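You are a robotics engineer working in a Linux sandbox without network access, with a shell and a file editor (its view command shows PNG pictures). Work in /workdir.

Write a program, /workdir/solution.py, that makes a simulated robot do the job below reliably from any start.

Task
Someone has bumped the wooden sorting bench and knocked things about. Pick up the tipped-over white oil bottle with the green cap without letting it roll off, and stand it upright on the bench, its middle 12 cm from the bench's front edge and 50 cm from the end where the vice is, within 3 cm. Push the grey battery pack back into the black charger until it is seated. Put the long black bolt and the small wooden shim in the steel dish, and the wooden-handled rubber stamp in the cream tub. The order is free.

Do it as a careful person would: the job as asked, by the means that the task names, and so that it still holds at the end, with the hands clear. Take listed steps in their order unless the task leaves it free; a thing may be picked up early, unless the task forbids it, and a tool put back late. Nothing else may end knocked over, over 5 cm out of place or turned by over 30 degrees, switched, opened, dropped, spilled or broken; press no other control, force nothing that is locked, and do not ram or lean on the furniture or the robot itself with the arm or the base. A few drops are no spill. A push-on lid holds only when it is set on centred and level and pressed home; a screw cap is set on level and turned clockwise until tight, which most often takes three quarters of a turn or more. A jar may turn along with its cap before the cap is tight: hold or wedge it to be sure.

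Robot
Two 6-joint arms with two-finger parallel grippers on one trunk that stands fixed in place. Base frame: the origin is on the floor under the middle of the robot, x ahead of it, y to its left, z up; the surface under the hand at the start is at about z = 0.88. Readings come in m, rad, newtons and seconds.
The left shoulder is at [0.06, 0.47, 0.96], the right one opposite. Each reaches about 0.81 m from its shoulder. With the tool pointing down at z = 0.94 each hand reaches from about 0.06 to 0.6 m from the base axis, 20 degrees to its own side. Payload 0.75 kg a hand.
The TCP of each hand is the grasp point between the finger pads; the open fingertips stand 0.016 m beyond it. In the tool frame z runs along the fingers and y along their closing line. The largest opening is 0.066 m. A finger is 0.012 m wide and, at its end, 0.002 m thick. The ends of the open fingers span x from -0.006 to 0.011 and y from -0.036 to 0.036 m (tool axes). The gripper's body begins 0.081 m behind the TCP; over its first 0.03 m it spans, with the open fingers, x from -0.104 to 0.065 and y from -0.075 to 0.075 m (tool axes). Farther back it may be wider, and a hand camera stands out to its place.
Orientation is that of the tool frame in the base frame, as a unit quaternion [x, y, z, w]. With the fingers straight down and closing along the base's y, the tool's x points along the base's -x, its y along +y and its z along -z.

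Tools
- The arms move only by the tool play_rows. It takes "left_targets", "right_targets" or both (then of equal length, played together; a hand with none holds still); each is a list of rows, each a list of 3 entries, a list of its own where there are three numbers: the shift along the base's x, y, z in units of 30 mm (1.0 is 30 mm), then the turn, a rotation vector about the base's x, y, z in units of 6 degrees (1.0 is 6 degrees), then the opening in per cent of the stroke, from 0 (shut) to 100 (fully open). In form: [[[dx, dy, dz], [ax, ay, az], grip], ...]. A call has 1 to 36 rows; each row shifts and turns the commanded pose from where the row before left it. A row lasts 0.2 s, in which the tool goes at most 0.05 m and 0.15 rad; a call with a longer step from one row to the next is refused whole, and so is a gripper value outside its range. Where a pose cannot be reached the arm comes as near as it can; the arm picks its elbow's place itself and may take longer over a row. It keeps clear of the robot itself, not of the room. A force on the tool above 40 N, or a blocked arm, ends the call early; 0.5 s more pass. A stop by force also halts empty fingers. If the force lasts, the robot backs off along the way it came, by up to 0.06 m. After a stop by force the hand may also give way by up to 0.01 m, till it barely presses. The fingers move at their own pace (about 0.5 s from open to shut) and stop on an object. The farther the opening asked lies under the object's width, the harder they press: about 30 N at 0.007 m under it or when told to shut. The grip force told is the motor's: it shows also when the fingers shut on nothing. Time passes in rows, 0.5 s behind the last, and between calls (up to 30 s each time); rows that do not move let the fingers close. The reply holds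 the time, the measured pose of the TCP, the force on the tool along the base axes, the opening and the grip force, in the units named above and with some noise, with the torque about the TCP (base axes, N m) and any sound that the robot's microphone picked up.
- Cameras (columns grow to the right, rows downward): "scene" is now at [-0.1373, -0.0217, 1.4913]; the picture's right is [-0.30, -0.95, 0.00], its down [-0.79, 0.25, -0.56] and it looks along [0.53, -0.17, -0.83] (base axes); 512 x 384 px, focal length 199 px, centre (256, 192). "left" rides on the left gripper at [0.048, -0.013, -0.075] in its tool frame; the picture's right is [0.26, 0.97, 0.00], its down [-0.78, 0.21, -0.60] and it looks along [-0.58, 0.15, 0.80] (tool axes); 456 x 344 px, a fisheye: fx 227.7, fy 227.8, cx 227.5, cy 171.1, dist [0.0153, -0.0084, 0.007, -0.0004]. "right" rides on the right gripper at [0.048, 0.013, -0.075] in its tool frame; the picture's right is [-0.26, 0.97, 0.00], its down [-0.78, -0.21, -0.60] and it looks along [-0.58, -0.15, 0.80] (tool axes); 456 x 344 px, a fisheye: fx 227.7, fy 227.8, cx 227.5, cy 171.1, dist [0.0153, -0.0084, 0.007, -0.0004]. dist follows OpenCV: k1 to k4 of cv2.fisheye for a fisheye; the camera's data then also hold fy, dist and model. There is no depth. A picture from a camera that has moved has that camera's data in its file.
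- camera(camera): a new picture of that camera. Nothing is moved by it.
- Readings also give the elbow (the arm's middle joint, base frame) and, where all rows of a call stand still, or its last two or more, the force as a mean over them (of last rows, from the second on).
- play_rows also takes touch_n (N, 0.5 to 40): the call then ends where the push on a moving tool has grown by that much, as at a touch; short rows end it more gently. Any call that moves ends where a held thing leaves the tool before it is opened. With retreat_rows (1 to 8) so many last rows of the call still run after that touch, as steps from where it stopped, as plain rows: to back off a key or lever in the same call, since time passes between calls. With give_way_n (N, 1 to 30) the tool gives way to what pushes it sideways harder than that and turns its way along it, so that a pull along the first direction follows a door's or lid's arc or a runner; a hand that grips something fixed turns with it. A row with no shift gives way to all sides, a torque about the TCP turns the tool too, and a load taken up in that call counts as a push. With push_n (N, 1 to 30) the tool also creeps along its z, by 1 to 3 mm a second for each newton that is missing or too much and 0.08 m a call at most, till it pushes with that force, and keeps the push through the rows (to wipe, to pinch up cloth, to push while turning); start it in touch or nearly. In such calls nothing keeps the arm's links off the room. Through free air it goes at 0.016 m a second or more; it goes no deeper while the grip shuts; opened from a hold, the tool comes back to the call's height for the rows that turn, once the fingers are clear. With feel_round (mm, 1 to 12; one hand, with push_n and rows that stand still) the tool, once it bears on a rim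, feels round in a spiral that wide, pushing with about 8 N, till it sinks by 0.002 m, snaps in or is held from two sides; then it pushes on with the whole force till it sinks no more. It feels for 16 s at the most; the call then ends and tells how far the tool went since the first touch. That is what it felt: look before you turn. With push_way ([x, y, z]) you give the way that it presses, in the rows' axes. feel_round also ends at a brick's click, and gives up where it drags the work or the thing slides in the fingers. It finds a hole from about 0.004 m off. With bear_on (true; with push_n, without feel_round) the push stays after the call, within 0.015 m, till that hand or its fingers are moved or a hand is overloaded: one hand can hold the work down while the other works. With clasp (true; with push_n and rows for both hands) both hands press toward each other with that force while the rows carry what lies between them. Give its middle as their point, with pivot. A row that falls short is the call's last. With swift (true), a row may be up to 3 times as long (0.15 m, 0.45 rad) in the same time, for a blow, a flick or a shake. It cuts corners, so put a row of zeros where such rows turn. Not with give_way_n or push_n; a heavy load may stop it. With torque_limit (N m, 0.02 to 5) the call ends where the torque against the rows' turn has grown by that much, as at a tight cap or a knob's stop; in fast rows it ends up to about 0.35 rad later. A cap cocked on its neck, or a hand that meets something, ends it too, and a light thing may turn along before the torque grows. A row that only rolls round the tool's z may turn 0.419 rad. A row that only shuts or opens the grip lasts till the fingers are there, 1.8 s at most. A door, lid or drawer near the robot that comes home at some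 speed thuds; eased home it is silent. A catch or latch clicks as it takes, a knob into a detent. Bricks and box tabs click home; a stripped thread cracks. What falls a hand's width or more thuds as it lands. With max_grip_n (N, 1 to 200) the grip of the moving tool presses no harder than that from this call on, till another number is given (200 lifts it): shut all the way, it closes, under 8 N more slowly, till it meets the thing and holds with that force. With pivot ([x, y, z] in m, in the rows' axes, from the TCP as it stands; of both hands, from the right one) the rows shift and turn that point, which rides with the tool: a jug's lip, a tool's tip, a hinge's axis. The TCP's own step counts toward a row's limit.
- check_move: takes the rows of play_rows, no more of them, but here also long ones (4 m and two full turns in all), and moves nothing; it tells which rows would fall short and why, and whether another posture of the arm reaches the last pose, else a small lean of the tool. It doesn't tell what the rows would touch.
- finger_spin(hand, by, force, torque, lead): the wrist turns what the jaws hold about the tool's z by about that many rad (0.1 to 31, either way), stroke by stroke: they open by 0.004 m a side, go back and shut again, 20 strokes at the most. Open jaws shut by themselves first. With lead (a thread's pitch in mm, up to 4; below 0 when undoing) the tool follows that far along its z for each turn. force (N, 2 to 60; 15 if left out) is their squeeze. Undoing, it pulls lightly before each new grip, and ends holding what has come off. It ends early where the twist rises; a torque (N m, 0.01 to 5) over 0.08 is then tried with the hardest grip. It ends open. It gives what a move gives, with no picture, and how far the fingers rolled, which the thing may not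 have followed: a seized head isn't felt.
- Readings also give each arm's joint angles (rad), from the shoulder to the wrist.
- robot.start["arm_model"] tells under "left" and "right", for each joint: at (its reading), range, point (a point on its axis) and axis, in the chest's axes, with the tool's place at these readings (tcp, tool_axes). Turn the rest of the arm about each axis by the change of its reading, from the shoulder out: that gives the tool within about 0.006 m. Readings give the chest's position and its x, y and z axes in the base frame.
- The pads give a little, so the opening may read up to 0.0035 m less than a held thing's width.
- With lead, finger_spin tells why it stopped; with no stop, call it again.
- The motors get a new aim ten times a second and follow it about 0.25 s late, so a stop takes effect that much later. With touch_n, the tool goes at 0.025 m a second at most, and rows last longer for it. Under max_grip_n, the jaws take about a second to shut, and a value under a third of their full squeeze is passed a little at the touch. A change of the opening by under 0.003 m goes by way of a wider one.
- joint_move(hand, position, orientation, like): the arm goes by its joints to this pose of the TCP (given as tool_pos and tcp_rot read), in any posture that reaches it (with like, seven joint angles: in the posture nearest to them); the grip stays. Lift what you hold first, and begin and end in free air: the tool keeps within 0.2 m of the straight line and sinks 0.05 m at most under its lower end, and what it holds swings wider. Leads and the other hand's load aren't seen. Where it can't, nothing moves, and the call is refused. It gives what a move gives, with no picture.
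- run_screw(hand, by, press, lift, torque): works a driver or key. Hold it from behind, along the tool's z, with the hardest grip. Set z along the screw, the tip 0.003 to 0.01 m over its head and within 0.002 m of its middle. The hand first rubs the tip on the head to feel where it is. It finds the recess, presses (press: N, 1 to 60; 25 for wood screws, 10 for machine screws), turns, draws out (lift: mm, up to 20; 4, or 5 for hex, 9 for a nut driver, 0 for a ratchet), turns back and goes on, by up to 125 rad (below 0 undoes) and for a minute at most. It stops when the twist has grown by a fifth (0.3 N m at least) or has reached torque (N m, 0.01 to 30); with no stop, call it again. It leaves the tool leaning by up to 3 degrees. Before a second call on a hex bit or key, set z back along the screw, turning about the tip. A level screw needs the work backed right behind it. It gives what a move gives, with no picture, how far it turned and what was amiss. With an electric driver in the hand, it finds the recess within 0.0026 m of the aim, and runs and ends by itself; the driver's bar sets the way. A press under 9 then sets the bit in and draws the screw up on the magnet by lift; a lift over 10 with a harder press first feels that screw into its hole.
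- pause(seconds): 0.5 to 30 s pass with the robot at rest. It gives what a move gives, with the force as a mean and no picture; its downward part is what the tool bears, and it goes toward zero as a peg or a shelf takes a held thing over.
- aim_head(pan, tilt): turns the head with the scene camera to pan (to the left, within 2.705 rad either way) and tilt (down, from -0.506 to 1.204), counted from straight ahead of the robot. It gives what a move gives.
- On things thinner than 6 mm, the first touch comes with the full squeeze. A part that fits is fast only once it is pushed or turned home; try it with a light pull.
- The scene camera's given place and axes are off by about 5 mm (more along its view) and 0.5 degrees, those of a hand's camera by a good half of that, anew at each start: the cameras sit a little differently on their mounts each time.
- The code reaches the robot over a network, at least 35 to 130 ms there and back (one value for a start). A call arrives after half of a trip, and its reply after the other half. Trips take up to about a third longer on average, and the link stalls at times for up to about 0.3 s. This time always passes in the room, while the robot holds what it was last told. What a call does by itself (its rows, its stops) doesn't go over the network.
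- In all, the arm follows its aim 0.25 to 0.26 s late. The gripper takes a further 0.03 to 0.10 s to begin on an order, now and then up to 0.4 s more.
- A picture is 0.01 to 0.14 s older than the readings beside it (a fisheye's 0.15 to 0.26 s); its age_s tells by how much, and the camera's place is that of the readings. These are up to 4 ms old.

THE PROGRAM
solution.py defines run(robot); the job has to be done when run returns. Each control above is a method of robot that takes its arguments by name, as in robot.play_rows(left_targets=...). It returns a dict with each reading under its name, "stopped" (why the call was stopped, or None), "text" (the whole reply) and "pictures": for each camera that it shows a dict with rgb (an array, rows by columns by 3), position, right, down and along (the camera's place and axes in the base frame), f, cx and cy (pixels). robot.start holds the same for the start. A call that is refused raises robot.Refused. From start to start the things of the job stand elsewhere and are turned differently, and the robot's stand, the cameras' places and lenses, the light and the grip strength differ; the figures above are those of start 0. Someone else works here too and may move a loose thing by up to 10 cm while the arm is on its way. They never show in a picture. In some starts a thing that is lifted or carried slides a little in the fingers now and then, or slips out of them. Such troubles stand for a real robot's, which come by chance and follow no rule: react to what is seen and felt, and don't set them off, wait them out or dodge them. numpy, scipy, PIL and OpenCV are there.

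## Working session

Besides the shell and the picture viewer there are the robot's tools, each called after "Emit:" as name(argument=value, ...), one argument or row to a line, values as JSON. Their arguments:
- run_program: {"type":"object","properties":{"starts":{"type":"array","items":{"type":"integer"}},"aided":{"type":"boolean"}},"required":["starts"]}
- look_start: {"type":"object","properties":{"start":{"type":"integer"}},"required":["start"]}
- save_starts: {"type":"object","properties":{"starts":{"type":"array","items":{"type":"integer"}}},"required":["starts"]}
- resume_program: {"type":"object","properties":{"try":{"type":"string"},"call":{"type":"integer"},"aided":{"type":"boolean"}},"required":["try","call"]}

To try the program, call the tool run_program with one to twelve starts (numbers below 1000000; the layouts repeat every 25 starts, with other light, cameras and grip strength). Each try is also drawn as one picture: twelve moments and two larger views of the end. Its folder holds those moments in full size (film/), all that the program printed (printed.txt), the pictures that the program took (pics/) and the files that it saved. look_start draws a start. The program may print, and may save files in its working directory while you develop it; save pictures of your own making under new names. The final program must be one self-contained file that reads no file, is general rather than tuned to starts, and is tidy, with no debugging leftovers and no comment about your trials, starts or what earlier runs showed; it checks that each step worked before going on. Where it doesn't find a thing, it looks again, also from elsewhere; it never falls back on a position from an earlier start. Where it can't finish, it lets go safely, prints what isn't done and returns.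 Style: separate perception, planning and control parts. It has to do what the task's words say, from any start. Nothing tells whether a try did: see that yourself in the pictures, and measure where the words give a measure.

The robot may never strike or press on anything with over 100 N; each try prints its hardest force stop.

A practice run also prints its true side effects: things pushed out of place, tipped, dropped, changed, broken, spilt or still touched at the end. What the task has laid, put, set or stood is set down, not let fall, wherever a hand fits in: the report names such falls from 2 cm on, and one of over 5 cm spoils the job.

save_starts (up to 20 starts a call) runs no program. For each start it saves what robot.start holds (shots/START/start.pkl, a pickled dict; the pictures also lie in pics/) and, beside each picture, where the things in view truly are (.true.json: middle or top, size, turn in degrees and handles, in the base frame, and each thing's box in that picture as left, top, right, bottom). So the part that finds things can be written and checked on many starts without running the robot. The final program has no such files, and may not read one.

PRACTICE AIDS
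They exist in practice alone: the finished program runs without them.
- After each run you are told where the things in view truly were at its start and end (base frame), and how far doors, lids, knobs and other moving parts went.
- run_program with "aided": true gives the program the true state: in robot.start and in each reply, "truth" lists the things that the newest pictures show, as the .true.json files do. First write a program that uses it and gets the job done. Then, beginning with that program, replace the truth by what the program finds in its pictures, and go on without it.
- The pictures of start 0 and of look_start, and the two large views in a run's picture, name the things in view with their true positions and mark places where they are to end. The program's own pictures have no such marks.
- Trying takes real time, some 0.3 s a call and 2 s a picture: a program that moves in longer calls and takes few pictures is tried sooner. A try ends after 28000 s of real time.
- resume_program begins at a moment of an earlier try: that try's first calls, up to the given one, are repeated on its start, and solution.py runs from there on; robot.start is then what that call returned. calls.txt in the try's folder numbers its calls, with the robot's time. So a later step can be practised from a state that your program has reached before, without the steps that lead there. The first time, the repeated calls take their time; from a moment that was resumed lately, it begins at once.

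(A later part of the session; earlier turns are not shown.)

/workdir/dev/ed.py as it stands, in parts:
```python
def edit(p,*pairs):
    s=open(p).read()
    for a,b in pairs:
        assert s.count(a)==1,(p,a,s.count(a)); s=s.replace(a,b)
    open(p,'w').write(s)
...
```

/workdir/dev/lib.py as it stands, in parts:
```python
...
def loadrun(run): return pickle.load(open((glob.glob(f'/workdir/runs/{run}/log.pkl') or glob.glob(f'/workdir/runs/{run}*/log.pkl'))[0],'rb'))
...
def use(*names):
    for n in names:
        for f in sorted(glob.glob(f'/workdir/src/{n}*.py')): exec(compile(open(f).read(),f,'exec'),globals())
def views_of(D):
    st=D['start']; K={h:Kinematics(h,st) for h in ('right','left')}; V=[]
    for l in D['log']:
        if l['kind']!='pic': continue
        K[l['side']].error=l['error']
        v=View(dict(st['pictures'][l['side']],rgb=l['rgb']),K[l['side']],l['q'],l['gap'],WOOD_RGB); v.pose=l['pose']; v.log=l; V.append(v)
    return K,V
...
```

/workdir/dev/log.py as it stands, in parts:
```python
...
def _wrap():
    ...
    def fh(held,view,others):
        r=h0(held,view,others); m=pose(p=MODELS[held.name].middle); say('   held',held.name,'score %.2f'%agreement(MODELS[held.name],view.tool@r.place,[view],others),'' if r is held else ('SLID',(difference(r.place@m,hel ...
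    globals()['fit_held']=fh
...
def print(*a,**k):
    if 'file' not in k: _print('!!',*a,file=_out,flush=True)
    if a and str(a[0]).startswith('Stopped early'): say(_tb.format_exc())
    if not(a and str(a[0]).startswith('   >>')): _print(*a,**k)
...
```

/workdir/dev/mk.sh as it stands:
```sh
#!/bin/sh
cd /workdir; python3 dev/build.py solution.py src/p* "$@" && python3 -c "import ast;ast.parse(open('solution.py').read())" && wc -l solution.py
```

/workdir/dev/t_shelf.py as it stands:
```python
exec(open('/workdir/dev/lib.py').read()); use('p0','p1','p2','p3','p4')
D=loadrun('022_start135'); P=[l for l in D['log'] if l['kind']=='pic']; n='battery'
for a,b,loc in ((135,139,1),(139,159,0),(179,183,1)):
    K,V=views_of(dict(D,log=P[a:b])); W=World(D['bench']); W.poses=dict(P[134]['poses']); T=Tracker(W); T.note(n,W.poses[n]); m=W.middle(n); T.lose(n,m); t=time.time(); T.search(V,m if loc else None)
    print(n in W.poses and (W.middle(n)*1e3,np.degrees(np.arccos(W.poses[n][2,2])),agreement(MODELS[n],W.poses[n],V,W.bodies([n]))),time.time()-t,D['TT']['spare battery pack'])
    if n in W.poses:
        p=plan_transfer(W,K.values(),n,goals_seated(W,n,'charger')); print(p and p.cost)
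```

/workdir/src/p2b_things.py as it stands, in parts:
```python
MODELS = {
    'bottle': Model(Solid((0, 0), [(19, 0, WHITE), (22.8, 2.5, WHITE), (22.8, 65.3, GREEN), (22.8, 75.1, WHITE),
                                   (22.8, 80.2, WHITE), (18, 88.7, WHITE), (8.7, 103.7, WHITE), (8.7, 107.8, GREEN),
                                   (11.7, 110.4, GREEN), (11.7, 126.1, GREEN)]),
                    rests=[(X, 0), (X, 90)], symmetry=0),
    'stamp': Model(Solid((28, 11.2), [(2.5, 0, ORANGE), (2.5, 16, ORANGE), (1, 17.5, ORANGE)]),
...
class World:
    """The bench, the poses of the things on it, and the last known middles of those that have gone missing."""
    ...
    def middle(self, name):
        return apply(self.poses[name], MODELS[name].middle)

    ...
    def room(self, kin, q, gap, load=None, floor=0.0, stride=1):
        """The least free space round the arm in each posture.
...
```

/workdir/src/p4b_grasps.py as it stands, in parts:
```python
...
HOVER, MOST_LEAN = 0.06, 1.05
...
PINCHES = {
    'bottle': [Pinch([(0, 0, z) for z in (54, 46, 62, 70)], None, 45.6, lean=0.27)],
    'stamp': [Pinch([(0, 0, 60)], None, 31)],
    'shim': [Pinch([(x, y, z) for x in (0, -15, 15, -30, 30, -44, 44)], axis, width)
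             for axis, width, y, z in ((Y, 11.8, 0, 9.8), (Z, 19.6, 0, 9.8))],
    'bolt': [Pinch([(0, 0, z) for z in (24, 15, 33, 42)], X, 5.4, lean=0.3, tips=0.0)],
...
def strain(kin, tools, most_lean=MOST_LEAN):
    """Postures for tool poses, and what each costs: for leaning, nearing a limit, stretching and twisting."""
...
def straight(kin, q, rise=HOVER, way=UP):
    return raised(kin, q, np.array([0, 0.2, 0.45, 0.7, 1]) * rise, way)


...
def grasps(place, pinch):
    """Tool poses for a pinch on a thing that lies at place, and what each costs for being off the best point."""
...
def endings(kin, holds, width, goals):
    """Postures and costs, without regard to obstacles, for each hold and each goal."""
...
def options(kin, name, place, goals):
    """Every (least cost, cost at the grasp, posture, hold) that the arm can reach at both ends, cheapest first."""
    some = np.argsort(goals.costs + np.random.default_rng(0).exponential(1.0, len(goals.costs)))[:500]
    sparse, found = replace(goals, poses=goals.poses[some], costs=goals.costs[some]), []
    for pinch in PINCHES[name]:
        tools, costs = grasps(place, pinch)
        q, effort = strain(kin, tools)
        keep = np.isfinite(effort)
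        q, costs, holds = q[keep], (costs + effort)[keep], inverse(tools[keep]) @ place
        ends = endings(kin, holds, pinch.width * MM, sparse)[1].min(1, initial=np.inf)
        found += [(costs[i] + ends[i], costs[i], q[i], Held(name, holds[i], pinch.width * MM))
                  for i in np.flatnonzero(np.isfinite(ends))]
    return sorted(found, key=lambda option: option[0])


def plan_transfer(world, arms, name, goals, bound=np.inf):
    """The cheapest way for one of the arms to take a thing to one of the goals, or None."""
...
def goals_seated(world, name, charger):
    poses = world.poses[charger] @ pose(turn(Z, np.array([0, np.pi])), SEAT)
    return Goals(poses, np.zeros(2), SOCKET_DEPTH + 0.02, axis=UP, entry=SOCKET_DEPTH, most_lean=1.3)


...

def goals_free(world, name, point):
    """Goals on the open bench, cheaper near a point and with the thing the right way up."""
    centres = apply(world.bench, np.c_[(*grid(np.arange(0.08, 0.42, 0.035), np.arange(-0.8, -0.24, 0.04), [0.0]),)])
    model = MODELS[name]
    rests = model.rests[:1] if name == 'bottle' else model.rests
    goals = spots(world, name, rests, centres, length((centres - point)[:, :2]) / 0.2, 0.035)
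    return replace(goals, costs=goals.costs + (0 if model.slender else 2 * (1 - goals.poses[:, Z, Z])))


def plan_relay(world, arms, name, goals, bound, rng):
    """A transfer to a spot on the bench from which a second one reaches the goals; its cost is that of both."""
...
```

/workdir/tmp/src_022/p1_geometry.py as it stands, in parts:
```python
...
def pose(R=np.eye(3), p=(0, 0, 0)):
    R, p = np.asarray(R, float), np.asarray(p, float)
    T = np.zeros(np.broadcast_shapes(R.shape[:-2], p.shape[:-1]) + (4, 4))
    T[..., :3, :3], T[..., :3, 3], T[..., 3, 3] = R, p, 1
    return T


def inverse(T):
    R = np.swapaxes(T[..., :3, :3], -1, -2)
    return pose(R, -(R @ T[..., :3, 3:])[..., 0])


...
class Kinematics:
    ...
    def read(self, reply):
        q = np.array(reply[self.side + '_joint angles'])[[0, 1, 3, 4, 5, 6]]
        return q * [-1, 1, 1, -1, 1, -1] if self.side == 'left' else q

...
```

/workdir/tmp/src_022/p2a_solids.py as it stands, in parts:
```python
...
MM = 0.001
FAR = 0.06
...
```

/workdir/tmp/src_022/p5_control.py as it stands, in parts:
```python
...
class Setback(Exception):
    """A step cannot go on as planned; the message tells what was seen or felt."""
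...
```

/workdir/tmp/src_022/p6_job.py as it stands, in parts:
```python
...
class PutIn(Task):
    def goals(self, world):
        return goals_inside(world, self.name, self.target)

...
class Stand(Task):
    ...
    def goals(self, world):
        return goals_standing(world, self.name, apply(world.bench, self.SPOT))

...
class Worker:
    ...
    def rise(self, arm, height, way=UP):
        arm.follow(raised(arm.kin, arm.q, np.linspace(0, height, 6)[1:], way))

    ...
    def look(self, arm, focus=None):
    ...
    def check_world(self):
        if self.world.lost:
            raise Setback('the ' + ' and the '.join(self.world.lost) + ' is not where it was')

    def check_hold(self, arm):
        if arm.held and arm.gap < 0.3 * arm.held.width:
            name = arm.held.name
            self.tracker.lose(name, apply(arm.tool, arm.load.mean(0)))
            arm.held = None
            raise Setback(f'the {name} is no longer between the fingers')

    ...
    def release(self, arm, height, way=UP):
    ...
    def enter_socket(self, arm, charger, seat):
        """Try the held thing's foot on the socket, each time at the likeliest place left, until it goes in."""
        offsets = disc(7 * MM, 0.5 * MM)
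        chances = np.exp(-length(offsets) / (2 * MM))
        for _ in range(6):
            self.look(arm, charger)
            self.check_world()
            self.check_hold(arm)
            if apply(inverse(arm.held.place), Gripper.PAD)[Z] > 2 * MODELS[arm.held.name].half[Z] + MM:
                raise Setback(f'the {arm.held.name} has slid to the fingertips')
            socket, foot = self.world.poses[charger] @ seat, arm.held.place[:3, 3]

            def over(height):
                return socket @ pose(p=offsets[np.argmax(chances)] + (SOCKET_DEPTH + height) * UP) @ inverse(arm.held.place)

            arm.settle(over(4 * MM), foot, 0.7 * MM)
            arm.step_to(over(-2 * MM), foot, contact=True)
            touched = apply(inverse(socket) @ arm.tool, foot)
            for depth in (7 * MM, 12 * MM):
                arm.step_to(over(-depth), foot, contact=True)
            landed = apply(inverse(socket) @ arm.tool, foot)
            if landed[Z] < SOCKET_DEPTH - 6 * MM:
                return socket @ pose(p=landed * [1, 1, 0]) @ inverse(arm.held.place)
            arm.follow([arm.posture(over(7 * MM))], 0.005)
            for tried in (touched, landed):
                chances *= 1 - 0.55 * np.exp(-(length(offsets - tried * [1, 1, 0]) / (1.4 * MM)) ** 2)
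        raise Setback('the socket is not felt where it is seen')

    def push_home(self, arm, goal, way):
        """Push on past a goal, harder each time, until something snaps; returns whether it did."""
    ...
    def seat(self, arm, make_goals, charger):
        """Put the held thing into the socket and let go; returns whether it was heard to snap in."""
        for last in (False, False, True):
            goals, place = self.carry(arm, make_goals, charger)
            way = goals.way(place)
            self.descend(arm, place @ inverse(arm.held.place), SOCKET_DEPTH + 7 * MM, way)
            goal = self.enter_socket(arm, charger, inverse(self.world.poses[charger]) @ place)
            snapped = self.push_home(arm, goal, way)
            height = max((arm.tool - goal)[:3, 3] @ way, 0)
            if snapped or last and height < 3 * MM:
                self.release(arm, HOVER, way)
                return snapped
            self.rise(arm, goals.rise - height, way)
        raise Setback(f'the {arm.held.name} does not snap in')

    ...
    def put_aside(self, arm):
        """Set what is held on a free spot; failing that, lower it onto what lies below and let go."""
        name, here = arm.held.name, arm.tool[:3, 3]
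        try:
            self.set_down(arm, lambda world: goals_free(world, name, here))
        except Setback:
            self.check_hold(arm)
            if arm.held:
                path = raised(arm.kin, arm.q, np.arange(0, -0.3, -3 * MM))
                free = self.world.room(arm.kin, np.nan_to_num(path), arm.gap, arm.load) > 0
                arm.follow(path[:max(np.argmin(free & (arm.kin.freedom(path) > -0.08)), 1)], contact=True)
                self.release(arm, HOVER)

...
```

```bash
cd /workdir; python3 - <<'E'
exec(open('dev/ed.py').read())
edit('src/p6_job.py',
('''        """Try the held thing's foot on the socket, each time at the likeliest place left, until it goes in."""
''','''        """Try the held thing's foot on the socket, each time at the likeliest place left, until it goes in.

        Returns the tool's pose for the seat, or None if something has gone out of place and has to be sought first.
        """
'''),
('''        for _ in range(6):
            self.look(arm, charger)
            self.check_world()
            self.check_hold(arm)
''','''        for misses in range(6):
            self.look(arm, charger)
            self.check_hold(arm)
            if self.world.lost:
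                return None
            if misses and arm.held.doubtful:
                raise Setback(f'the {arm.held.name} does not sit in the fingers as it should')
'''),
('''        for last in (False, False, True):
''','''        pushes = 0
        for _ in range(5):
'''),
('''            snapped = self.push_home(arm, goal, way)
            height = max((arm.tool - goal)[:3, 3] @ way, 0)
            if snapped or last and height < 3 * MM:
                self.release(arm, HOVER, way)
                return snapped
            self.rise(arm, goals.rise - height, way)
''','''            snapped = goal is not None and self.push_home(arm, goal, way)
            pushes += goal is not None
            if not snapped and pushes == 3:
                self.look(arm)
            height = max((arm.tool @ arm.held.place - place)[:3, 3] @ way, 0)
            if snapped or pushes == 3 and height < 3 * MM and not arm.held.doubtful:
                self.release(arm, HOVER, way)
                return snapped
            self.rise(arm, max(goals.rise - height, 0.01), way)
'''))
E
cat >> dev/t_shelf.py <<'E'
        p=plan_relay(W,K.values(),n,goals_seated(W,n,'charger'),np.inf,np.random.default_rng(0)); print('relay',p and p.cost)
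        p=plan_transfer(W,K.values(),n,goals_free(W,n,W.middle(n))); print('free',p and p.cost)
E
sed -i 's/((135,139,1),(139,159,0),(179,183,1))/((139,159,0),)/' dev/t_shelf.py; python3 dev/t_shelf.py; sed -i 's/if r is held else/if r.place is held.place else/' dev/log.py; dev/mk.sh dev/log.py
```

```text
(array([ 678.  , -284.98,  948.37]), np.float64(78.16638973658347), 0.5131907962574718) 18.177261352539062 {'name': 'spare battery pack', 'centre': [0.677, -0.288, 0.949], 'size': [0.05, 0.045, 0.054], 'yaw': -107.0, 'tilt': 79, 'foot_top_z': [0.919, 0.979]}
None
relay None
free None
2538 solution.py
```

```bash
cd /workdir; cat >> dev/t_shelf.py <<'E'
        print(W.poses[n]); G=goals_free(W,n,W.middle(n))
        for pinch in PINCHES[n]:
            tools,c=grasps(W.poses[n],pinch); print(len(tools),[np.isfinite(strain(k,tools)[1]).sum() for k in K.values()])
        for k in K.values():
            for least,cost,q,held in options(k,n,W.poses[n],G)[:6]: print(least,cost,q,W.room(k,straight(k,q),0.066,floor=-FAR)*1e3)
E
python3 dev/t_shelf.py
```

```text
(array([ 678.  , -284.98,  948.37]), np.float64(78.16638973658347), 0.5131907962574718) 18.4027738571167 {'name': 'spare battery pack', 'centre': [0.677, -0.288, 0.949], 'size': [0.05, 0.045, 0.054], 'yaw': -107.0, 'tilt': 79, 'foot_top_z': [0.919, 0.979]}
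None
relay None
free None
[[ 0.35 -0.21  0.91  0.65]
 [ 0.94  0.03 -0.35 -0.28]
 [ 0.05  0.98  0.21  0.94]
 [ 0.    0.    0.    1.  ]]
46 [np.int64(12), np.int64(0)]
0 [np.int64(0), np.int64(0)]
```

```bash
cd /workdir; cat > tmp/x.py <<'E'
exec(open('/workdir/dev/lib.py').read()); use('p0','p1','p2','p3','p4')
D=loadrun('022_start135'); P=[l for l in D['log'] if l['kind']=='pic']; n='battery'
K,V=views_of(dict(D,log=P[139:159])); W=World(D['bench']); W.poses=dict(P[134]['poses'])
u,_,vt=np.linalg.svd(np.array([[.35,-.21,.91],[.94,.03,-.35],[.05,.98,.21]])); R=u@vt; W.poses[n]=pose(R,np.array([.678,-.285,.948])-R@MODELS[n].middle)
G=goals_free(W,n,W.middle(n)); print(len(G.costs),np.unique(G.poses[:,2,:3].round(1),axis=0,return_counts=True))
k=K['right']; pinch=PINCHES[n][0]; tools,c=grasps(W.poses[n],pinch); q,e=strain(k,tools); ok=np.isfinite(e); print(e[ok],np.degrees(np.arccos(-tools[ok,2,2])))
E_=endings(k,inverse(tools[ok])@W.poses[n],.051,G)[1]; print(np.isfinite(E_).sum(1),E_.min(1))
print(len(options(k,n,W.poses[n],G)))
E
python3 tmp/x.py
```

```text
9186 (array([[-1.,  0.,  0.],
       [ 0.,  0., -1.],
       [ 0.,  0.,  1.],
       [ 0.,  1.,  0.]]), array([2269, 2315, 2368, 2234]))
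[0.74 0.61 0.5  0.58 1.71 8.61 4.5  1.07 0.46 0.49 0.61 0.74] [55.05 50.06 45.07 40.08 35.09 30.11 30.11 35.09 40.08 45.07 50.06 55.05]
[2166 2179 2172 1169 1176 1167 1159 1163 1170 1172 1152 1105] [2.99 2.89 2.8  2.73 2.66 2.61 2.61 2.66 2.73 2.8  2.89 2.99]
0
```

```bash
cd /workdir; python3 - <<'E'
exec(open('dev/ed.py').read())
edit('src/p4b_grasps.py',
('''    some = np.argsort(goals.costs + np.random.default_rng(0).exponential(1.0, len(goals.costs)))[:500]
''','''    scatter = np.random.default_rng(0).exponential(1.0, len(goals.costs))
    some = np.union1d(np.argsort(goals.costs + scatter)[:500], np.argsort(-scatter)[:100])
'''))
E
sed -i '/print(W.poses\[n\]); G=/,$d' dev/t_shelf.py; python3 dev/t_shelf.py; dev/mk.sh dev/log.py
```

```text
(array([ 678.  , -284.98,  948.37]), np.float64(78.16638973658347), 0.5131907962574718) 17.77885866165161 {'name': 'spare battery pack', 'centre': [0.677, -0.288, 0.949], 'size': [0.05, 0.045, 0.054], 'yaw': -107.0, 'tilt': 79, 'foot_top_z': [0.919, 0.979]}
None
relay None
free 3.5050742750387576
2539 solution.py
```

```bash
cd /workdir; python3 - <<'E'
exec(open('dev/ed.py').read())
edit('src/p4b_grasps.py',
('''def goals_free(world, name, point):
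    """Goals on the open bench, cheaper near a point and with the thing the right way up."""''','''def goals_free(world, name, point, tilt_cost=0.0):
    """Goals on the open bench, cheaper near a point; tilt_cost is added for those that are not the right way up."""'''),
('''    model = MODELS[name]
    rests = model.rests[:1] if name == 'bottle' else model.rests
''','''    rests = MODELS[name].rests[:1] if name == 'bottle' else MODELS[name].rests
'''),
("goals.costs + (0 if model.slender else 2 * (1 - goals.poses[:, Z, Z])))","goals.costs + tilt_cost * (1 - goals.poses[:, Z, Z]))"))
edit('src/p6_job.py',("goals_free(world, name, here))","goals_free(world, name, here, 0 if MODELS[name].slender else 2))"))
E
python3 dev/t_shelf.py; dev/mk.sh dev/log.py
```

```text
(array([ 678.  , -284.98,  948.37]), np.float64(78.16638973658347), 0.5131907962574718) 23.69608211517334 {'name': 'spare battery pack', 'centre': [0.677, -0.288, 0.949], 'size': [0.05, 0.045, 0.054], 'yaw': -107.0, 'tilt': 79, 'foot_top_z': [0.919, 0.979]}
None
relay 3.2068212173673025
free 1.5050742750387582
2538 solution.py
```

Emit:
run_program(
  starts=[200,201,202,203,204,205,206,207,208,210],
  aided=true,
)

```text
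start 200: the program ran to its end; ended at 453 s after 209 calls; force stops 0; side effects: none; picture: runs/023_start200/film.png
truly, at the start (base frame, m): battery charger middle [0.589, -0.253, 0.904], turned -64.0 degrees; roller bolt middle [0.382, -0.055, 0.884], turned -90.0 degrees; steel parts dish middle [0.605, -0.074, 0.901], turned 6.0 degrees; wooden shim middle [0.3, -0.17, 0.89], turned 29.0 degrees; silicone oil bottle middle [0.344, -0.437, 0.902], turned 2.0 degrees; side bench top top [0.538, -0.52, 0.88], turned -90.0 degrees; rubber stamp middle [0.35, -0.319, 0.919], turned -90.0 degrees; empty plastic tub middle [0.397, 0.108, 0.91], turned 145.0 degrees; spare battery pack middle [0.29, -0.07, 0.907], turned -90.0 degrees; vice jaw middle [0.233, 0.22, 0.95], slid to -0.0 (shut 0.0, open 0.08); vice screw bar middle [0.158, 0.22, 0.926], turned to -0.0 degrees (shut 0.0, open 200.0); lid middle [0.344, -0.494, 0.902], turned 2.0 degrees
truly, at the end (base frame, m): battery charger middle [0.589, -0.253, 0.904], turned -64.0 degrees; roller bolt middle [0.596, -0.056, 0.899], turned 137.0 degrees; steel parts dish middle [0.606, -0.074, 0.901], turned 6.0 degrees; wooden shim middle [0.611, -0.083, 0.902], turned -154.0 degrees; silicone oil bottle middle [0.35, -0.154, 0.941], turned -45.0 degrees; side bench top top [0.538, -0.52, 0.88], turned -90.0 degrees; rubber stamp middle [0.394, 0.107, 0.923], turned 151.0 degrees; empty plastic tub middle [0.397, 0.108, 0.91], turned 145.0 degrees; ink pad middle [0.31, -0.68, 0.888], turned -90.0 degrees; motor test switch middle [0.43, -0.8, 0.951], turned to 0.0 degrees (shut 0.0, open 60.0); parts scale tare button middle [0.464, -0.555, 0.899], slid to -0.0 (shut 0.0, open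 0.002)
truly, parts that move: vice jaw slides from 0 (shut) to 80 (open) mm: -0 at the start, -0 to -0 on the way, -0 at the end; vice screw bar turns from 0 (shut) to 200 (open) degrees: -0 at the start, -0 to -0 on the way, -0 at the end; motor test switch turns from 0 (shut) to 60 (open) degrees: 0 at the start, 0 to 0 on the way, 0 at the end; second second small parts cabinet drawer slides from 0 (shut) to 125 (open) mm: 0 at the start, 0 to 0 on the way, 0 at the end; second left small parts cabinet drawer slides from 0 (shut) to 125 (open) mm: 0 at the start, 0 to 0 on the way, 0 at the end; top second small parts cabinet drawer slides from 0 (shut) to 125 (open) mm: 0 at the start, 0 to 0 on the way, 0 at the end; top left small parts cabinet drawer slides from 0 (shut) to 125 (open) mm: 0 at the start, 0 to 0 on the way, 0 at the end; third second small parts cabinet drawer slides from 0 (shut) to 125 (open) mm: 0 at the start, 0 to 0 on the way, 0 at the end
Not done: the shim in the dish.

start 201: the program ran to its end; ended at 557 s after 247 calls; force stops 0; side effects: none; picture: runs/023_start201/film.png
truly, at the start (base frame, m): battery charger middle [0.567, -0.262, 0.904], turned -72.0 degrees; roller bolt middle [0.432, -0.005, 0.884], turned -90.0 degrees; steel parts dish middle [0.63, -0.065, 0.901], turned -27.0 degrees; wooden shim middle [0.467, -0.12, 0.89], turned -49.0 degrees; silicone oil bottle middle [0.394, -0.387, 0.902], turned 2.0 degrees; side bench top top [0.588, -0.47, 0.88], turned -90.0 degrees; rubber stamp middle [0.4, -0.27, 0.919], turned -90.0 degrees; empty plastic tub middle [0.498, 0.122, 0.91], turned -116.0 degrees; vice jaw middle [0.283, 0.27, 0.95], slid to -0.0 (shut 0.0, open 0.08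); ink pad middle [0.36, -0.63, 0.888], turned -90.0 degrees; vice screw bar middle [0.208, 0.27, 0.926], turned to -0.0 degrees (shut 0.0, open 200.0); motor test switch middle [0.48, -0.75, 0.951], turned to 0.0 degrees (shut 0.0, open 60.0); lid middle [0.394, -0.444, 0.902], turned 2.0 degrees
truly, at the end (base frame, m): battery charger middle [0.568, -0.262, 0.904], turned -72.0 degrees; roller bolt middle [0.62, -0.057, 0.899], turned 161.0 degrees; steel parts dish middle [0.628, -0.067, 0.901], turned -27.0 degrees; wooden shim middle [0.635, -0.076, 0.903], turned 37.0 degrees; silicone oil bottle middle [0.4, -0.103, 0.941], turned 0.0 degrees; side bench top top [0.588, -0.47, 0.88], turned -90.0 degrees; rubber stamp middle [0.526, 0.062, 0.923], turned -180.0 degrees; empty plastic tub middle [0.523, 0.066, 0.91], turned -113.0 degrees; ink pad middle [0.36, -0.63, 0.888], turned -90.0 degrees; motor test switch middle [0.48, -0.75, 0.951], turned to 0.0 degrees (shut 0.0, open 60.0); parts scale tare button middle [0.514, -0.505, 0.899], slid to -0.0 (shut 0.0, open 0.002)
truly, parts that move: vice jaw slides from 0 (shut) to 80 (open) mm: -0 at the start, -0 to -0 on the way, -0 at the end; vice screw bar turns from 0 (shut) to 200 (open) degrees: -0 at the start, -0 to -0 on the way, -0 at the end; motor test switch turns from 0 (shut) to 60 (open) degrees: 0 at the start, 0 to 0 on the way, 0 at the end; second left small parts cabinet drawer slides from 0 (shut) to 125 (open) mm: 0 at the start, 0 to 0 on the way, 0 at the end; top left small parts cabinet drawer slides from 0 (shut) to 125 (open) mm: 0 at the start, 0 to 0 on the way, 0 at the end; second second small parts cabinet drawer slides from 0 (shut) to 125 (open) mm: 0 at the start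, 0 to 0 on the way, 0 at the end; top second small parts cabinet drawer slides from 0 (shut) to 125 (open) mm: 0 at the start, 0 to 0 on the way, 0 at the end; left side bench drawer slides from 0 (shut) to 385 (open) mm: 0 at the start, 0 to 0 on the way, 0 at the end
Starting the step afresh: the fingers shut to 0 mm on the bolt.
Starting the step afresh: the tub is not where it was.

start 202: the program ran to its end; ended at 603 s after 279 calls; force stops 0; side effects: none; picture: runs/023_start202/film.png
truly, at the start (base frame, m): battery charger middle [0.53, -0.196, 0.904], turned -69.0 degrees; roller bolt middle [0.432, -0.005, 0.884], turned -90.0 degrees; steel parts dish middle [0.579, -0.03, 0.901], turned -93.0 degrees; wooden shim middle [0.295, -0.232, 0.89], turned 89.0 degrees; silicone oil bottle middle [0.394, -0.387, 0.902], turned 2.0 degrees; side bench top top [0.588, -0.47, 0.88], turned -90.0 degrees; rubber stamp middle [0.4, -0.27, 0.919], turned -90.0 degrees; empty plastic tub middle [0.489, 0.131, 0.91], turned 144.0 degrees; vice jaw middle [0.283, 0.27, 0.95], slid to -0.0 (shut 0.0, open 0.08); lid middle [0.394, -0.444, 0.902], turned 2.0 degrees; vice screw bar middle [0.208, 0.27, 0.926], turned to -0.0 degrees (shut 0.0, open 200.0); spare battery pack middle [0.34, -0.02, 0.907], turned -90.0 degrees; parts scale middle [0.6, -0.45, 0.889], turned -90.0 degrees; ink pad middle [0.36, -0.63, 0.888], turned -90.0 degrees
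truly, at the end (base frame, m): battery charger middle [0.531, -0.196, 0.904], turned -69.0 degrees; roller bolt middle [0.585, -0.01, 0.899], turned -52.0 degrees; steel parts dish middle [0.579, -0.03, 0.901], turned -93.0 degrees; wooden shim middle [0.582, -0.035, 0.904], turned 29.0 degrees; silicone oil bottle middle [0.4, -0.103, 0.941], turned 149.0 degrees; side bench top top [0.588, -0.47, 0.88], turned -90.0 degrees; rubber stamp middle [0.421, 0.12, 0.923], turned -31.0 degrees; empty plastic tub middle [0.419, 0.119, 0.91], turned 143.0 degrees; ink pad middle [0.36, -0.63, 0.888], turned -90.0 degrees; motor test switch middle [0.48, -0.75, 0.951], turned to 0.0 degrees (shut 0.0, open 60.0); parts scale tare button middle [0.514, -0.505, 0.899], slid to -0.0 (shut 0.0, open 0.002); vice jaw middle [0.283, 0.27, 0.95], slid to -0.0 (shut 0.0, open 0.08)
truly, parts that move: vice jaw slides from 0 (shut) to 80 (open) mm: -0 at the start, -0 to -0 on the way, -0 at the end; vice screw bar turns from 0 (shut) to 200 (open) degrees: -0 at the start, -0 to -0 on the way, -0 at the end; motor test switch turns from 0 (shut) to 60 (open) degrees: 0 at the start, 0 to 0 on the way, 0 at the end; second left small parts cabinet drawer slides from 0 (shut) to 125 (open) mm: 0 at the start, 0 to 0 on the way, 0 at the end; top left small parts cabinet drawer slides from 0 (shut) to 125 (open) mm: 0 at the start, 0 to 0 on the way, 0 at the end; second second small parts cabinet drawer slides from 0 (shut) to 125 (open) mm: 0 at the start, 0 to 0 on the way, 0 at the end; top right small parts cabinet drawer slides from 0 (shut) to 125 (open) mm: 0 at the start, 0 to 0 on the way, 0 at the end; second right small parts cabinet drawer slides from 0 (shut) to 125 (open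) mm: 0 at the start, 0 to 0 on the way, 0 at the end
Starting the step afresh: the shim has moved.
Starting the step afresh: the tub is not where it was.

start 203: the program ran to its end; ended at 641 s after 276 calls; force stops 0; side effects: none; picture: runs/023_start203/film.png
truly, at the start (base frame, m): battery charger middle [0.657, -0.108, 0.904], turned -51.0 degrees; roller bolt middle [0.482, 0.145, 0.884], turned -90.0 degrees; steel parts dish middle [0.705, 0.159, 0.901], turned -60.0 degrees; wooden shim middle [0.48, -0.02, 0.89], turned 173.0 degrees; silicone oil bottle middle [0.444, -0.237, 0.902], turned 2.0 degrees; side bench top top [0.638, -0.32, 0.88], turned -90.0 degrees; rubber stamp middle [0.45, -0.12, 0.919], turned -90.0 degrees; empty plastic tub middle [0.479, 0.268, 0.91], turned -177.0 degrees; spare battery pack middle [0.39, 0.13, 0.907], turned -90.0 degrees; motor test switch middle [0.53, -0.6, 0.951], turned to 0.0 degrees (shut 0.0, open 60.0); ink pad middle [0.41, -0.48, 0.888], turned -90.0 degrees; vice jaw middle [0.333, 0.42, 0.95], slid to -0.0 (shut 0.0, open 0.08); vice screw bar middle [0.258, 0.42, 0.926], turned to -0.0 degrees (shut 0.0, open 200.0); yellow flywheel guard middle [0.621, -0.816, 0.97], turned to -0.0 degrees (shut 0.0, open 100.0); motor flywheel middle [0.645, -0.775, 0.95], turned to 0.0 degrees (shut 0.0, open 360.0)
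truly, at the end (base frame, m): battery charger middle [0.658, -0.107, 0.904], turned -51.0 degrees; steel parts dish middle [0.705, 0.159, 0.901], turned -60.0 degrees; wooden shim middle [0.704, 0.159, 0.904], turned 150.0 degrees; silicone oil bottle middle [0.449, 0.046, 0.941], turned 30.0 degrees; side bench top top [0.638, -0.32, 0.88], turned -90.0 degrees; rubber stamp middle [0.479, 0.266, 0.923], turned -15.0 degrees; empty plastic tub middle [0.479, 0.268, 0.91], turned -177.0 degrees; vice screw bar middle [0.258, 0.42, 0.926], turned to -0.0 degrees (shut 0.0, open 200.0); vice jaw middle [0.333, 0.42, 0.95], slid to -0.0 (shut 0.0, open 0.08); ink pad middle [0.41, -0.48, 0.888], turned -90.0 degrees; motor test switch middle [0.53, -0.6, 0.951], turned to 0.0 degrees (shut 0.0, open 60.0)
truly, parts that move: motor test switch turns from 0 (shut) to 60 (open) degrees: 0 at the start, 0 to 0 on the way, 0 at the end; vice jaw slides from 0 (shut) to 80 (open) mm: -0 at the start, -0 to -0 on the way, -0 at the end; vice screw bar turns from 0 (shut) to 200 (open) degrees: -0 at the start, -0 to -0 on the way, -0 at the end; yellow flywheel guard turns from 0 (shut) to 100 (open) degrees: -0 at the start, -0 to -0 on the way, -0 at the end; motor flywheel turns from 0 (shut) to 360 (open) degrees: 0 at the start, 0 to 0 on the way, 0 at the end; second left small parts cabinet drawer slides from 0 (shut) to 125 (open) mm: 0 at the start, 0 to 0 on the way, 0 at the end; second second small parts cabinet drawer slides from 0 (shut) to 125 (open) mm: 0 at the start, 0 to 0 on the way, 0 at the end; top left small parts cabinet drawer slides from 0 (shut) to 125 (open) mm: 0 at the start, 0 to 0 on the way, 0 at the end
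Starting the step afresh: the shim is not where it was.

start 204: the program did not end by itself; ended at 454 s after 192 calls; force stops 0; side effects: none; picture: runs/023_start204/film.png
truly, at the start (base frame, m): battery charger middle [0.67, -0.394, 0.92], turned 67.0 degrees; roller bolt middle [0.382, -0.055, 0.884], turned -90.0 degrees; steel parts dish middle [0.535, -0.092, 0.901], turned -20.0 degrees; wooden shim middle [0.316, -0.174, 0.89], turned -115.0 degrees; silicone oil bottle middle [0.344, -0.437, 0.902], turned 2.0 degrees; side bench top top [0.538, -0.52, 0.88], turned -90.0 degrees; rubber stamp middle [0.35, -0.32, 0.919], turned -90.0 degrees; empty plastic tub middle [0.321, 0.048, 0.91], turned 152.0 degrees; lid middle [0.344, -0.494, 0.902], turned 2.0 degrees; vice jaw middle [0.233, 0.22, 0.95], slid to -0.0 (shut 0.0, open 0.08); vice screw bar middle [0.158, 0.22, 0.926], turned to -0.0 degrees (shut 0.0, open 200.0); parts scale middle [0.548, -0.502, 0.889], turned -91.0 degrees; spare battery pack middle [0.29, -0.07, 0.907], turned -90.0 degrees; ink pad middle [0.31, -0.68, 0.888], turned -90.0 degrees; battery charger cord middle [0.659, -0.282, 0.916]
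truly, at the end (base frame, m): battery charger middle [0.67, -0.394, 0.92], turned 67.0 degrees; roller bolt middle [0.524, -0.091, 0.898], turned -28.0 degrees; steel parts dish middle [0.534, -0.093, 0.901], turned -20.0 degrees; wooden shim middle [0.536, -0.094, 0.904], turned -120.0 degrees; silicone oil bottle middle [0.35, -0.152, 0.941], turned 150.0 degrees; side bench top top [0.538, -0.52, 0.88], turned -90.0 degrees; rubber stamp middle [0.321, 0.046, 0.923], turned 148.0 degrees; empty plastic tub middle [0.321, 0.048, 0.91], turned 152.0 degrees; parts scale middle [0.548, -0.502, 0.889], turned -91.0 degrees; battery charger cord middle [0.659, -0.282, 0.916]; battery charger plug middle [0.727, -0.25, 0.942], turned -90.0 degrees; motor test stand plug middle [0.727, -0.71, 0.942], turned -90.0 degrees; motor test stand cord middle [0.589, -0.714, 0.889]; lid middle [0.35, -0.152, 0.998], turned 150.0 degrees; right side bench drawer middle [0.458, -0.723, 0.741], slid to 0.0 (shut 0.0, open 0.385); ink pad middle [0.31, -0.68, 0.888], turned -90.0 degrees
truly, parts that move: vice jaw slides from 0 (shut) to 80 (open) mm: -0 at the start, -0 to -0 on the way, -0 at the end; vice screw bar turns from 0 (shut) to 200 (open) degrees: -0 at the start, -0 to -0 on the way, -0 at the end; motor test switch turns from 0 (shut) to 60 (open) degrees: 0 at the start, 0 to 0 on the way, 0 at the end; second second small parts cabinet drawer slides from 0 (shut) to 125 (open) mm: 0 at the start, 0 to 0 on the way, 0 at the end; second left small parts cabinet drawer slides from 0 (shut) to 125 (open) mm: 0 at the start, 0 to 0 on the way, 0 at the end; top second small parts cabinet drawer slides from 0 (shut) to 125 (open) mm: 0 at the start, 0 to 0 on the way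, 0 at the end; top left small parts cabinet drawer slides from 0 (shut) to 125 (open) mm: 0 at the start, 0 to 0 on the way, 0 at the end; third second small parts cabinet drawer slides from 0 (shut) to 125 (open) mm: 0 at the start, 0 to 0 on the way, 0 at the end
Starting the step afresh: the fingers shut to 0 mm on the bolt.

start 205: the program ran to its end; ended at 546 s after 227 calls; force stops 0; side effects: none; picture: runs/023_start205/film.png
truly, at the start (base frame, m): battery charger middle [0.63, -0.225, 0.904], turned 6.0 degrees; roller bolt middle [0.482, 0.045, 0.884], turned -90.0 degrees; steel parts dish middle [0.638, -0.006, 0.901], turned -122.0 degrees; wooden shim middle [0.37, -0.179, 0.89], turned -65.0 degrees; silicone oil bottle middle [0.444, -0.337, 0.902], turned 2.0 degrees; side bench top top [0.638, -0.42, 0.88], turned -90.0 degrees; rubber stamp middle [0.45, -0.22, 0.919], turned -90.0 degrees; empty plastic tub middle [0.478, 0.171, 0.91], turned -64.0 degrees; vice jaw middle [0.333, 0.32, 0.95], slid to -0.0 (shut 0.0, open 0.08); vice screw bar middle [0.258, 0.32, 0.926], turned to -0.0 degrees (shut 0.0, open 200.0); ink pad middle [0.41, -0.58, 0.888], turned -90.0 degrees; motor test switch middle [0.53, -0.7, 0.951], turned to 0.0 degrees (shut 0.0, open 60.0)
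truly, at the end (base frame, m): battery charger middle [0.632, -0.224, 0.904], turned 6.0 degrees; roller bolt middle [0.615, 0.016, 0.909], turned -90.0 degrees; steel parts dish middle [0.638, -0.006, 0.901], turned -122.0 degrees; wooden shim middle [0.637, -0.002, 0.904], turned 45.0 degrees; silicone oil bottle middle [0.45, -0.054, 0.941], turned 15.0 degrees; side bench top top [0.638, -0.42, 0.88], turned -90.0 degrees; rubber stamp middle [0.479, 0.171, 0.923], turned 44.0 degrees; empty plastic tub middle [0.478, 0.171, 0.91], turned -64.0 degrees; ink pad middle [0.41, -0.58, 0.888], turned -90.0 degrees; motor test switch middle [0.53, -0.7, 0.951], turned to 0.0 degrees (shut 0.0, open 60.0); vice screw bar middle [0.258, 0.32, 0.926], turned to -0.0 degrees (shut 0.0, open 200.0); vice jaw middle [0.333, 0.32, 0.95], slid to -0.0 (shut 0.0, open 0.08)
truly, parts that move: vice jaw slides from 0 (shut) to 80 (open) mm: -0 at the start, -0 to -0 on the way, -0 at the end; vice screw bar turns from 0 (shut) to 200 (open) degrees: -0 at the start, -0 to -0 on the way, -0 at the end; motor test switch turns from 0 (shut) to 60 (open) degrees: 0 at the start, 0 to 0 on the way, 0 at the end; top left small parts cabinet drawer slides from 0 (shut) to 125 (open) mm: 0 at the start, 0 to 0 on the way, 0 at the end; second left small parts cabinet drawer slides from 0 (shut) to 125 (open) mm: 0 at the start, 0 to 0 on the way, 0 at the end; top second small parts cabinet drawer slides from 0 (shut) to 125 (open) mm: 0 at the start, 0 to 0 on the way, 0 at the end; left side bench drawer slides from 0 (shut) to 385 (open) mm: 0 at the start, 0 to 0 on the way, 0 at the end; second third small parts cabinet drawer slides from 0 (shut) to 125 (open) mm: 0 at the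 start, 0 to 0 on the way, 0 at the end

start 206: the program ran to its end; ended at 562 s after 236 calls; force stops 0; side effects: none; picture: runs/023_start206/film.png
truly, at the start (base frame, m): battery charger middle [0.694, -0.198, 0.904], turned -166.0 degrees; roller bolt middle [0.482, 0.045, 0.884], turned -90.0 degrees; steel parts dish middle [0.645, -0.015, 0.901], turned -159.0 degrees; wooden shim middle [0.448, -0.115, 0.89], turned 12.0 degrees; silicone oil bottle middle [0.444, -0.337, 0.902], turned 2.0 degrees; side bench top top [0.638, -0.42, 0.88], turned -90.0 degrees; rubber stamp middle [0.45, -0.22, 0.919], turned -90.0 degrees; empty plastic tub middle [0.47, 0.179, 0.91], turned 122.0 degrees; spare battery pack middle [0.39, 0.03, 0.907], turned -90.0 degrees; vice jaw middle [0.333, 0.32, 0.95], slid to -0.0 (shut 0.0, open 0.08); vice screw bar middle [0.258, 0.32, 0.926], turned to -0.0 degrees (shut 0.0, open 200.0); lid middle [0.444, -0.394, 0.902], turned 2.0 degrees
truly, at the end (base frame, m): battery charger middle [0.695, -0.197, 0.904], turned -167.0 degrees; roller bolt middle [0.642, 0.029, 0.899], turned 55.0 degrees; steel parts dish middle [0.641, -0.016, 0.901], turned -164.0 degrees; wooden shim middle [0.641, -0.016, 0.904], turned 30.0 degrees; silicone oil bottle middle [0.45, -0.052, 0.941], turned 120.0 degrees; side bench top top [0.638, -0.42, 0.88], turned -90.0 degrees; rubber stamp middle [0.47, 0.179, 0.923], turned 179.0 degrees; empty plastic tub middle [0.47, 0.179, 0.91], turned 122.0 degrees; ink pad middle [0.41, -0.58, 0.888], turned -90.0 degrees; motor test switch middle [0.53, -0.7, 0.951], turned to 0.0 degrees (shut 0.0, open 60.0); vice screw bar middle [0.258, 0.32, 0.926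], turned to -0.0 degrees (shut 0.0, open 200.0); vice jaw middle [0.333, 0.32, 0.95], slid to -0.0 (shut 0.0, open 0.08)
truly, parts that move: vice jaw slides from 0 (shut) to 80 (open) mm: -0 at the start, -0 to -0 on the way, -0 at the end; vice screw bar turns from 0 (shut) to 200 (open) degrees: -0 at the start, -0 to -0 on the way, -0 at the end; motor test switch turns from 0 (shut) to 60 (open) degrees: 0 at the start, 0 to 0 on the way, 0 at the end; top left small parts cabinet drawer slides from 0 (shut) to 125 (open) mm: 0 at the start, 0 to 0 on the way, 0 at the end; second left small parts cabinet drawer slides from 0 (shut) to 125 (open) mm: 0 at the start, 0 to 0 on the way, 0 at the end; second second small parts cabinet drawer slides from 0 (shut) to 125 (open) mm: 0 at the start, 0 to 0 on the way, 0 at the end; left side bench drawer slides from 0 (shut) to 385 (open) mm: 0 at the start, 0 to 0 on the way, 0 at the end; second third small parts cabinet drawer slides from 0 (shut) to 125 (open) mm: 0 at the start, 0 to 0 on the way, 0 at the end

start 207: the program ran to its end; ended at 589 s after 248 calls; force stops 0; side effects: none; picture: runs/023_start207/film.png
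truly, at the start (base frame, m): battery charger middle [0.578, -0.254, 0.904], turned -171.0 degrees; roller bolt middle [0.382, -0.055, 0.884], turned -90.0 degrees; steel parts dish middle [0.514, -0.08, 0.901], turned 92.0 degrees; wooden shim middle [0.276, -0.156, 0.89], turned -33.0 degrees; silicone oil bottle middle [0.344, -0.437, 0.902], turned 2.0 degrees; side bench top top [0.538, -0.52, 0.88], turned -90.0 degrees; rubber stamp middle [0.35, -0.32, 0.919], turned -90.0 degrees; empty plastic tub middle [0.423, 0.103, 0.91], turned 36.0 degrees; spare battery pack middle [0.29, -0.07, 0.907], turned -90.0 degrees; vice jaw middle [0.233, 0.22, 0.95], slid to -0.0 (shut 0.0, open 0.08); vice screw bar middle [0.158, 0.22, 0.926], turned to -0.0 degrees (shut 0.0, open 200.0); lid middle [0.344, -0.494, 0.902], turned 2.0 degrees
truly, at the end (base frame, m): battery charger middle [0.578, -0.254, 0.904], turned -171.0 degrees; roller bolt middle [0.503, -0.078, 0.898], turned 159.0 degrees; steel parts dish middle [0.514, -0.08, 0.901], turned 92.0 degrees; wooden shim middle [0.518, -0.075, 0.91], turned 165.0 degrees; silicone oil bottle middle [0.35, -0.151, 0.941], turned 180.0 degrees; side bench top top [0.538, -0.52, 0.88], turned -90.0 degrees; rubber stamp middle [0.404, 0.045, 0.923], turned -17.0 degrees; empty plastic tub middle [0.402, 0.045, 0.91], turned 37.0 degrees; ink pad middle [0.31, -0.68, 0.888], turned -90.0 degrees; motor test switch middle [0.43, -0.8, 0.951], turned to 0.0 degrees (shut 0.0, open 60.0); parts scale tare button middle [0.464, -0.555, 0.899], slid to -0.0 (shut 0.0, open 0.002)
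truly, parts that move: vice jaw slides from 0 (shut) to 80 (open) mm: -0 at the start, -0 to -0 on the way, -0 at the end; vice screw bar turns from 0 (shut) to 200 (open) degrees: -0 at the start, -0 to -0 on the way, -0 at the end; motor test switch turns from 0 (shut) to 60 (open) degrees: 0 at the start, 0 to 0 on the way, 0 at the end; second second small parts cabinet drawer slides from 0 (shut) to 125 (open) mm: 0 at the start, 0 to 0 on the way, 0 at the end; second left small parts cabinet drawer slides from 0 (shut) to 125 (open) mm: 0 at the start, 0 to 0 on the way, 0 at the end; top second small parts cabinet drawer slides from 0 (shut) to 125 (open) mm: 0 at the start, 0 to 0 on the way, 0 at the end; top left small parts cabinet drawer slides from 0 (shut) to 125 (open) mm: 0 at the start, 0 to 0 on the way, 0 at the end; third second small parts cabinet drawer slides from 0 (shut) to 125 (open) mm: 0 at the start, 0 to 0 on the way, 0 at the end
Starting the step afresh: the tub is not where it was.
Starting the step afresh: the tub is not where it was.

start 208: the program ran to its end; ended at 477 s after 210 calls; force stops 0; side effects: none; picture: runs/023_start208/film.png
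truly, at the start (base frame, m): battery charger middle [0.681, -0.219, 0.904], turned 180.0 degrees; roller bolt middle [0.432, -0.005, 0.884], turned -90.0 degrees; steel parts dish middle [0.54, -0.03, 0.901], turned -90.0 degrees; wooden shim middle [0.35, -0.183, 0.89], turned -169.0 degrees; silicone oil bottle middle [0.394, -0.387, 0.902], turned 2.0 degrees; side bench top top [0.588, -0.47, 0.88], turned -90.0 degrees; rubber stamp middle [0.4, -0.27, 0.919], turned -90.0 degrees; empty plastic tub middle [0.386, 0.097, 0.91], turned 14.0 degrees; vice jaw middle [0.283, 0.27, 0.95], slid to -0.0 (shut 0.0, open 0.08); spare battery pack middle [0.34, -0.02, 0.907], turned -90.0 degrees; vice screw bar middle [0.208, 0.27, 0.926], turned to -0.0 degrees (shut 0.0, open 200.0); lid middle [0.394, -0.444, 0.902], turned 2.0 degrees
truly, at the end (base frame, m): battery charger middle [0.682, -0.219, 0.904], turned -180.0 degrees; roller bolt middle [0.495, -0.024, 0.899], turned -14.0 degrees; steel parts dish middle [0.54, -0.03, 0.901], turned -90.0 degrees; wooden shim middle [0.543, -0.033, 0.9], turned 48.0 degrees; silicone oil bottle middle [0.4, -0.099, 0.941], turned 135.0 degrees; side bench top top [0.588, -0.47, 0.88], turned -90.0 degrees; rubber stamp middle [0.387, 0.098, 0.923], turned 136.0 degrees; empty plastic tub middle [0.386, 0.097, 0.91], turned 15.0 degrees; ink pad middle [0.36, -0.63, 0.888], turned -90.0 degrees; motor test switch middle [0.48, -0.75, 0.951], turned to 0.0 degrees (shut 0.0, open 60.0); parts scale tare button middle [0.514, -0.505, 0.899], slid to -0.0 (shut 0.0, open 0.002)
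truly, parts that move: vice jaw slides from 0 (shut) to 80 (open) mm: -0 at the start, -0 to -0 on the way, -0 at the end; vice screw bar turns from 0 (shut) to 200 (open) degrees: -0 at the start, -0 to -0 on the way, -0 at the end; motor test switch turns from 0 (shut) to 60 (open) degrees: 0 at the start, 0 to 0 on the way, 0 at the end; second left small parts cabinet drawer slides from 0 (shut) to 125 (open) mm: 0 at the start, 0 to 0 on the way, 0 at the end; top left small parts cabinet drawer slides from 0 (shut) to 125 (open) mm: 0 at the start, 0 to 0 on the way, 0 at the end; second second small parts cabinet drawer slides from 0 (shut) to 125 (open) mm: 0 at the start, 0 to 0 on the way, 0 at the end; top second small parts cabinet drawer slides from 0 (shut) to 125 (open) mm: 0 at the start, 0 to 0 on the way, 0 at the end; left side bench drawer slides from 0 (shut) to 385 (open) mm: 0 at the start, 0 to 0 on the way, 0 at the end

start 210: the program ran to its end; ended at 833 s after 366 calls; force stops 0; side effects: none; picture: runs/023_start210/film.png
truly, at the start (base frame, m): battery charger middle [0.688, -0.333, 0.92], turned 63.0 degrees; roller bolt middle [0.432, -0.005, 0.884], turned -90.0 degrees; steel parts dish middle [0.655, -0.061, 0.901], turned -48.0 degrees; wooden shim middle [0.352, -0.108, 0.89], turned -28.0 degrees; silicone oil bottle middle [0.394, -0.387, 0.902], turned 2.0 degrees; side bench top top [0.588, -0.47, 0.88], turned -90.0 degrees; rubber stamp middle [0.4, -0.27, 0.919], turned -90.0 degrees; empty plastic tub middle [0.501, 0.111, 0.91], turned 87.0 degrees; vice jaw middle [0.283, 0.27, 0.95], slid to -0.0 (shut 0.0, open 0.08); ink pad middle [0.36, -0.63, 0.888], turned -90.0 degrees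; vice screw bar middle [0.208, 0.27, 0.926], turned to -0.0 degrees (shut 0.0, open 200.0); motor test switch middle [0.48, -0.75, 0.951], turned to 0.0 degrees (shut 0.0, open 60.0)
truly, at the end (base frame, m): battery charger middle [0.69, -0.32, 0.92], turned 75.0 degrees; roller bolt middle [0.655, -0.049, 0.898], turned -40.0 degrees; steel parts dish middle [0.655, -0.061, 0.901], turned -48.0 degrees; wooden shim middle [0.661, -0.071, 0.903], turned -151.0 degrees; silicone oil bottle middle [0.399, -0.102, 0.941], turned 15.0 degrees; side bench top top [0.588, -0.47, 0.88], turned -90.0 degrees; rubber stamp middle [0.505, 0.116, 0.923], turned 177.0 degrees; empty plastic tub middle [0.501, 0.111, 0.91], turned 87.0 degrees; ink pad middle [0.36, -0.63, 0.888], turned -90.0 degrees; motor test switch middle [0.48, -0.75, 0.951], turned to 0.0 degrees (shut 0.0, open 60.0); parts scale tare button middle [0.513, -0.505, 0.899], slid to -0.0 (shut 0.0, open 0.002); vice jaw middle [0.283, 0.27, 0.95], slid to -0.0 (shut 0.0, open 0.08)
truly, parts that move: vice jaw slides from 0 (shut) to 80 (open) mm: -0 at the start, -0 to -0 on the way, -0 at the end; vice screw bar turns from 0 (shut) to 200 (open) degrees: -0 at the start, -0 to -0 on the way, -0 at the end; motor test switch turns from 0 (shut) to 60 (open) degrees: 0 at the start, 0 to 0 on the way, 0 at the end; second left small parts cabinet drawer slides from 0 (shut) to 125 (open) mm: 0 at the start, 0 to 0 on the way, 0 at the end; top left small parts cabinet drawer slides from 0 (shut) to 125 (open) mm: 0 at the start, 0 to 0 on the way, 0 at the end; second second small parts cabinet drawer slides from 0 (shut) to 125 (open) mm: 0 at the start, 0 to 0 on the way, 0 at the end; left side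 bench drawer slides from 0 (shut) to 385 (open) mm: 0 at the start, 0 to 0 on the way, 0 at the end; second third small parts cabinet drawer slides from 0 (shut) to 125 (open) mm: 0 at the start, 0 to 0 on the way, 0 at the end
Starting the step afresh: the charger has moved.
Starting the step afresh: the socket is not felt where it is seen.
```

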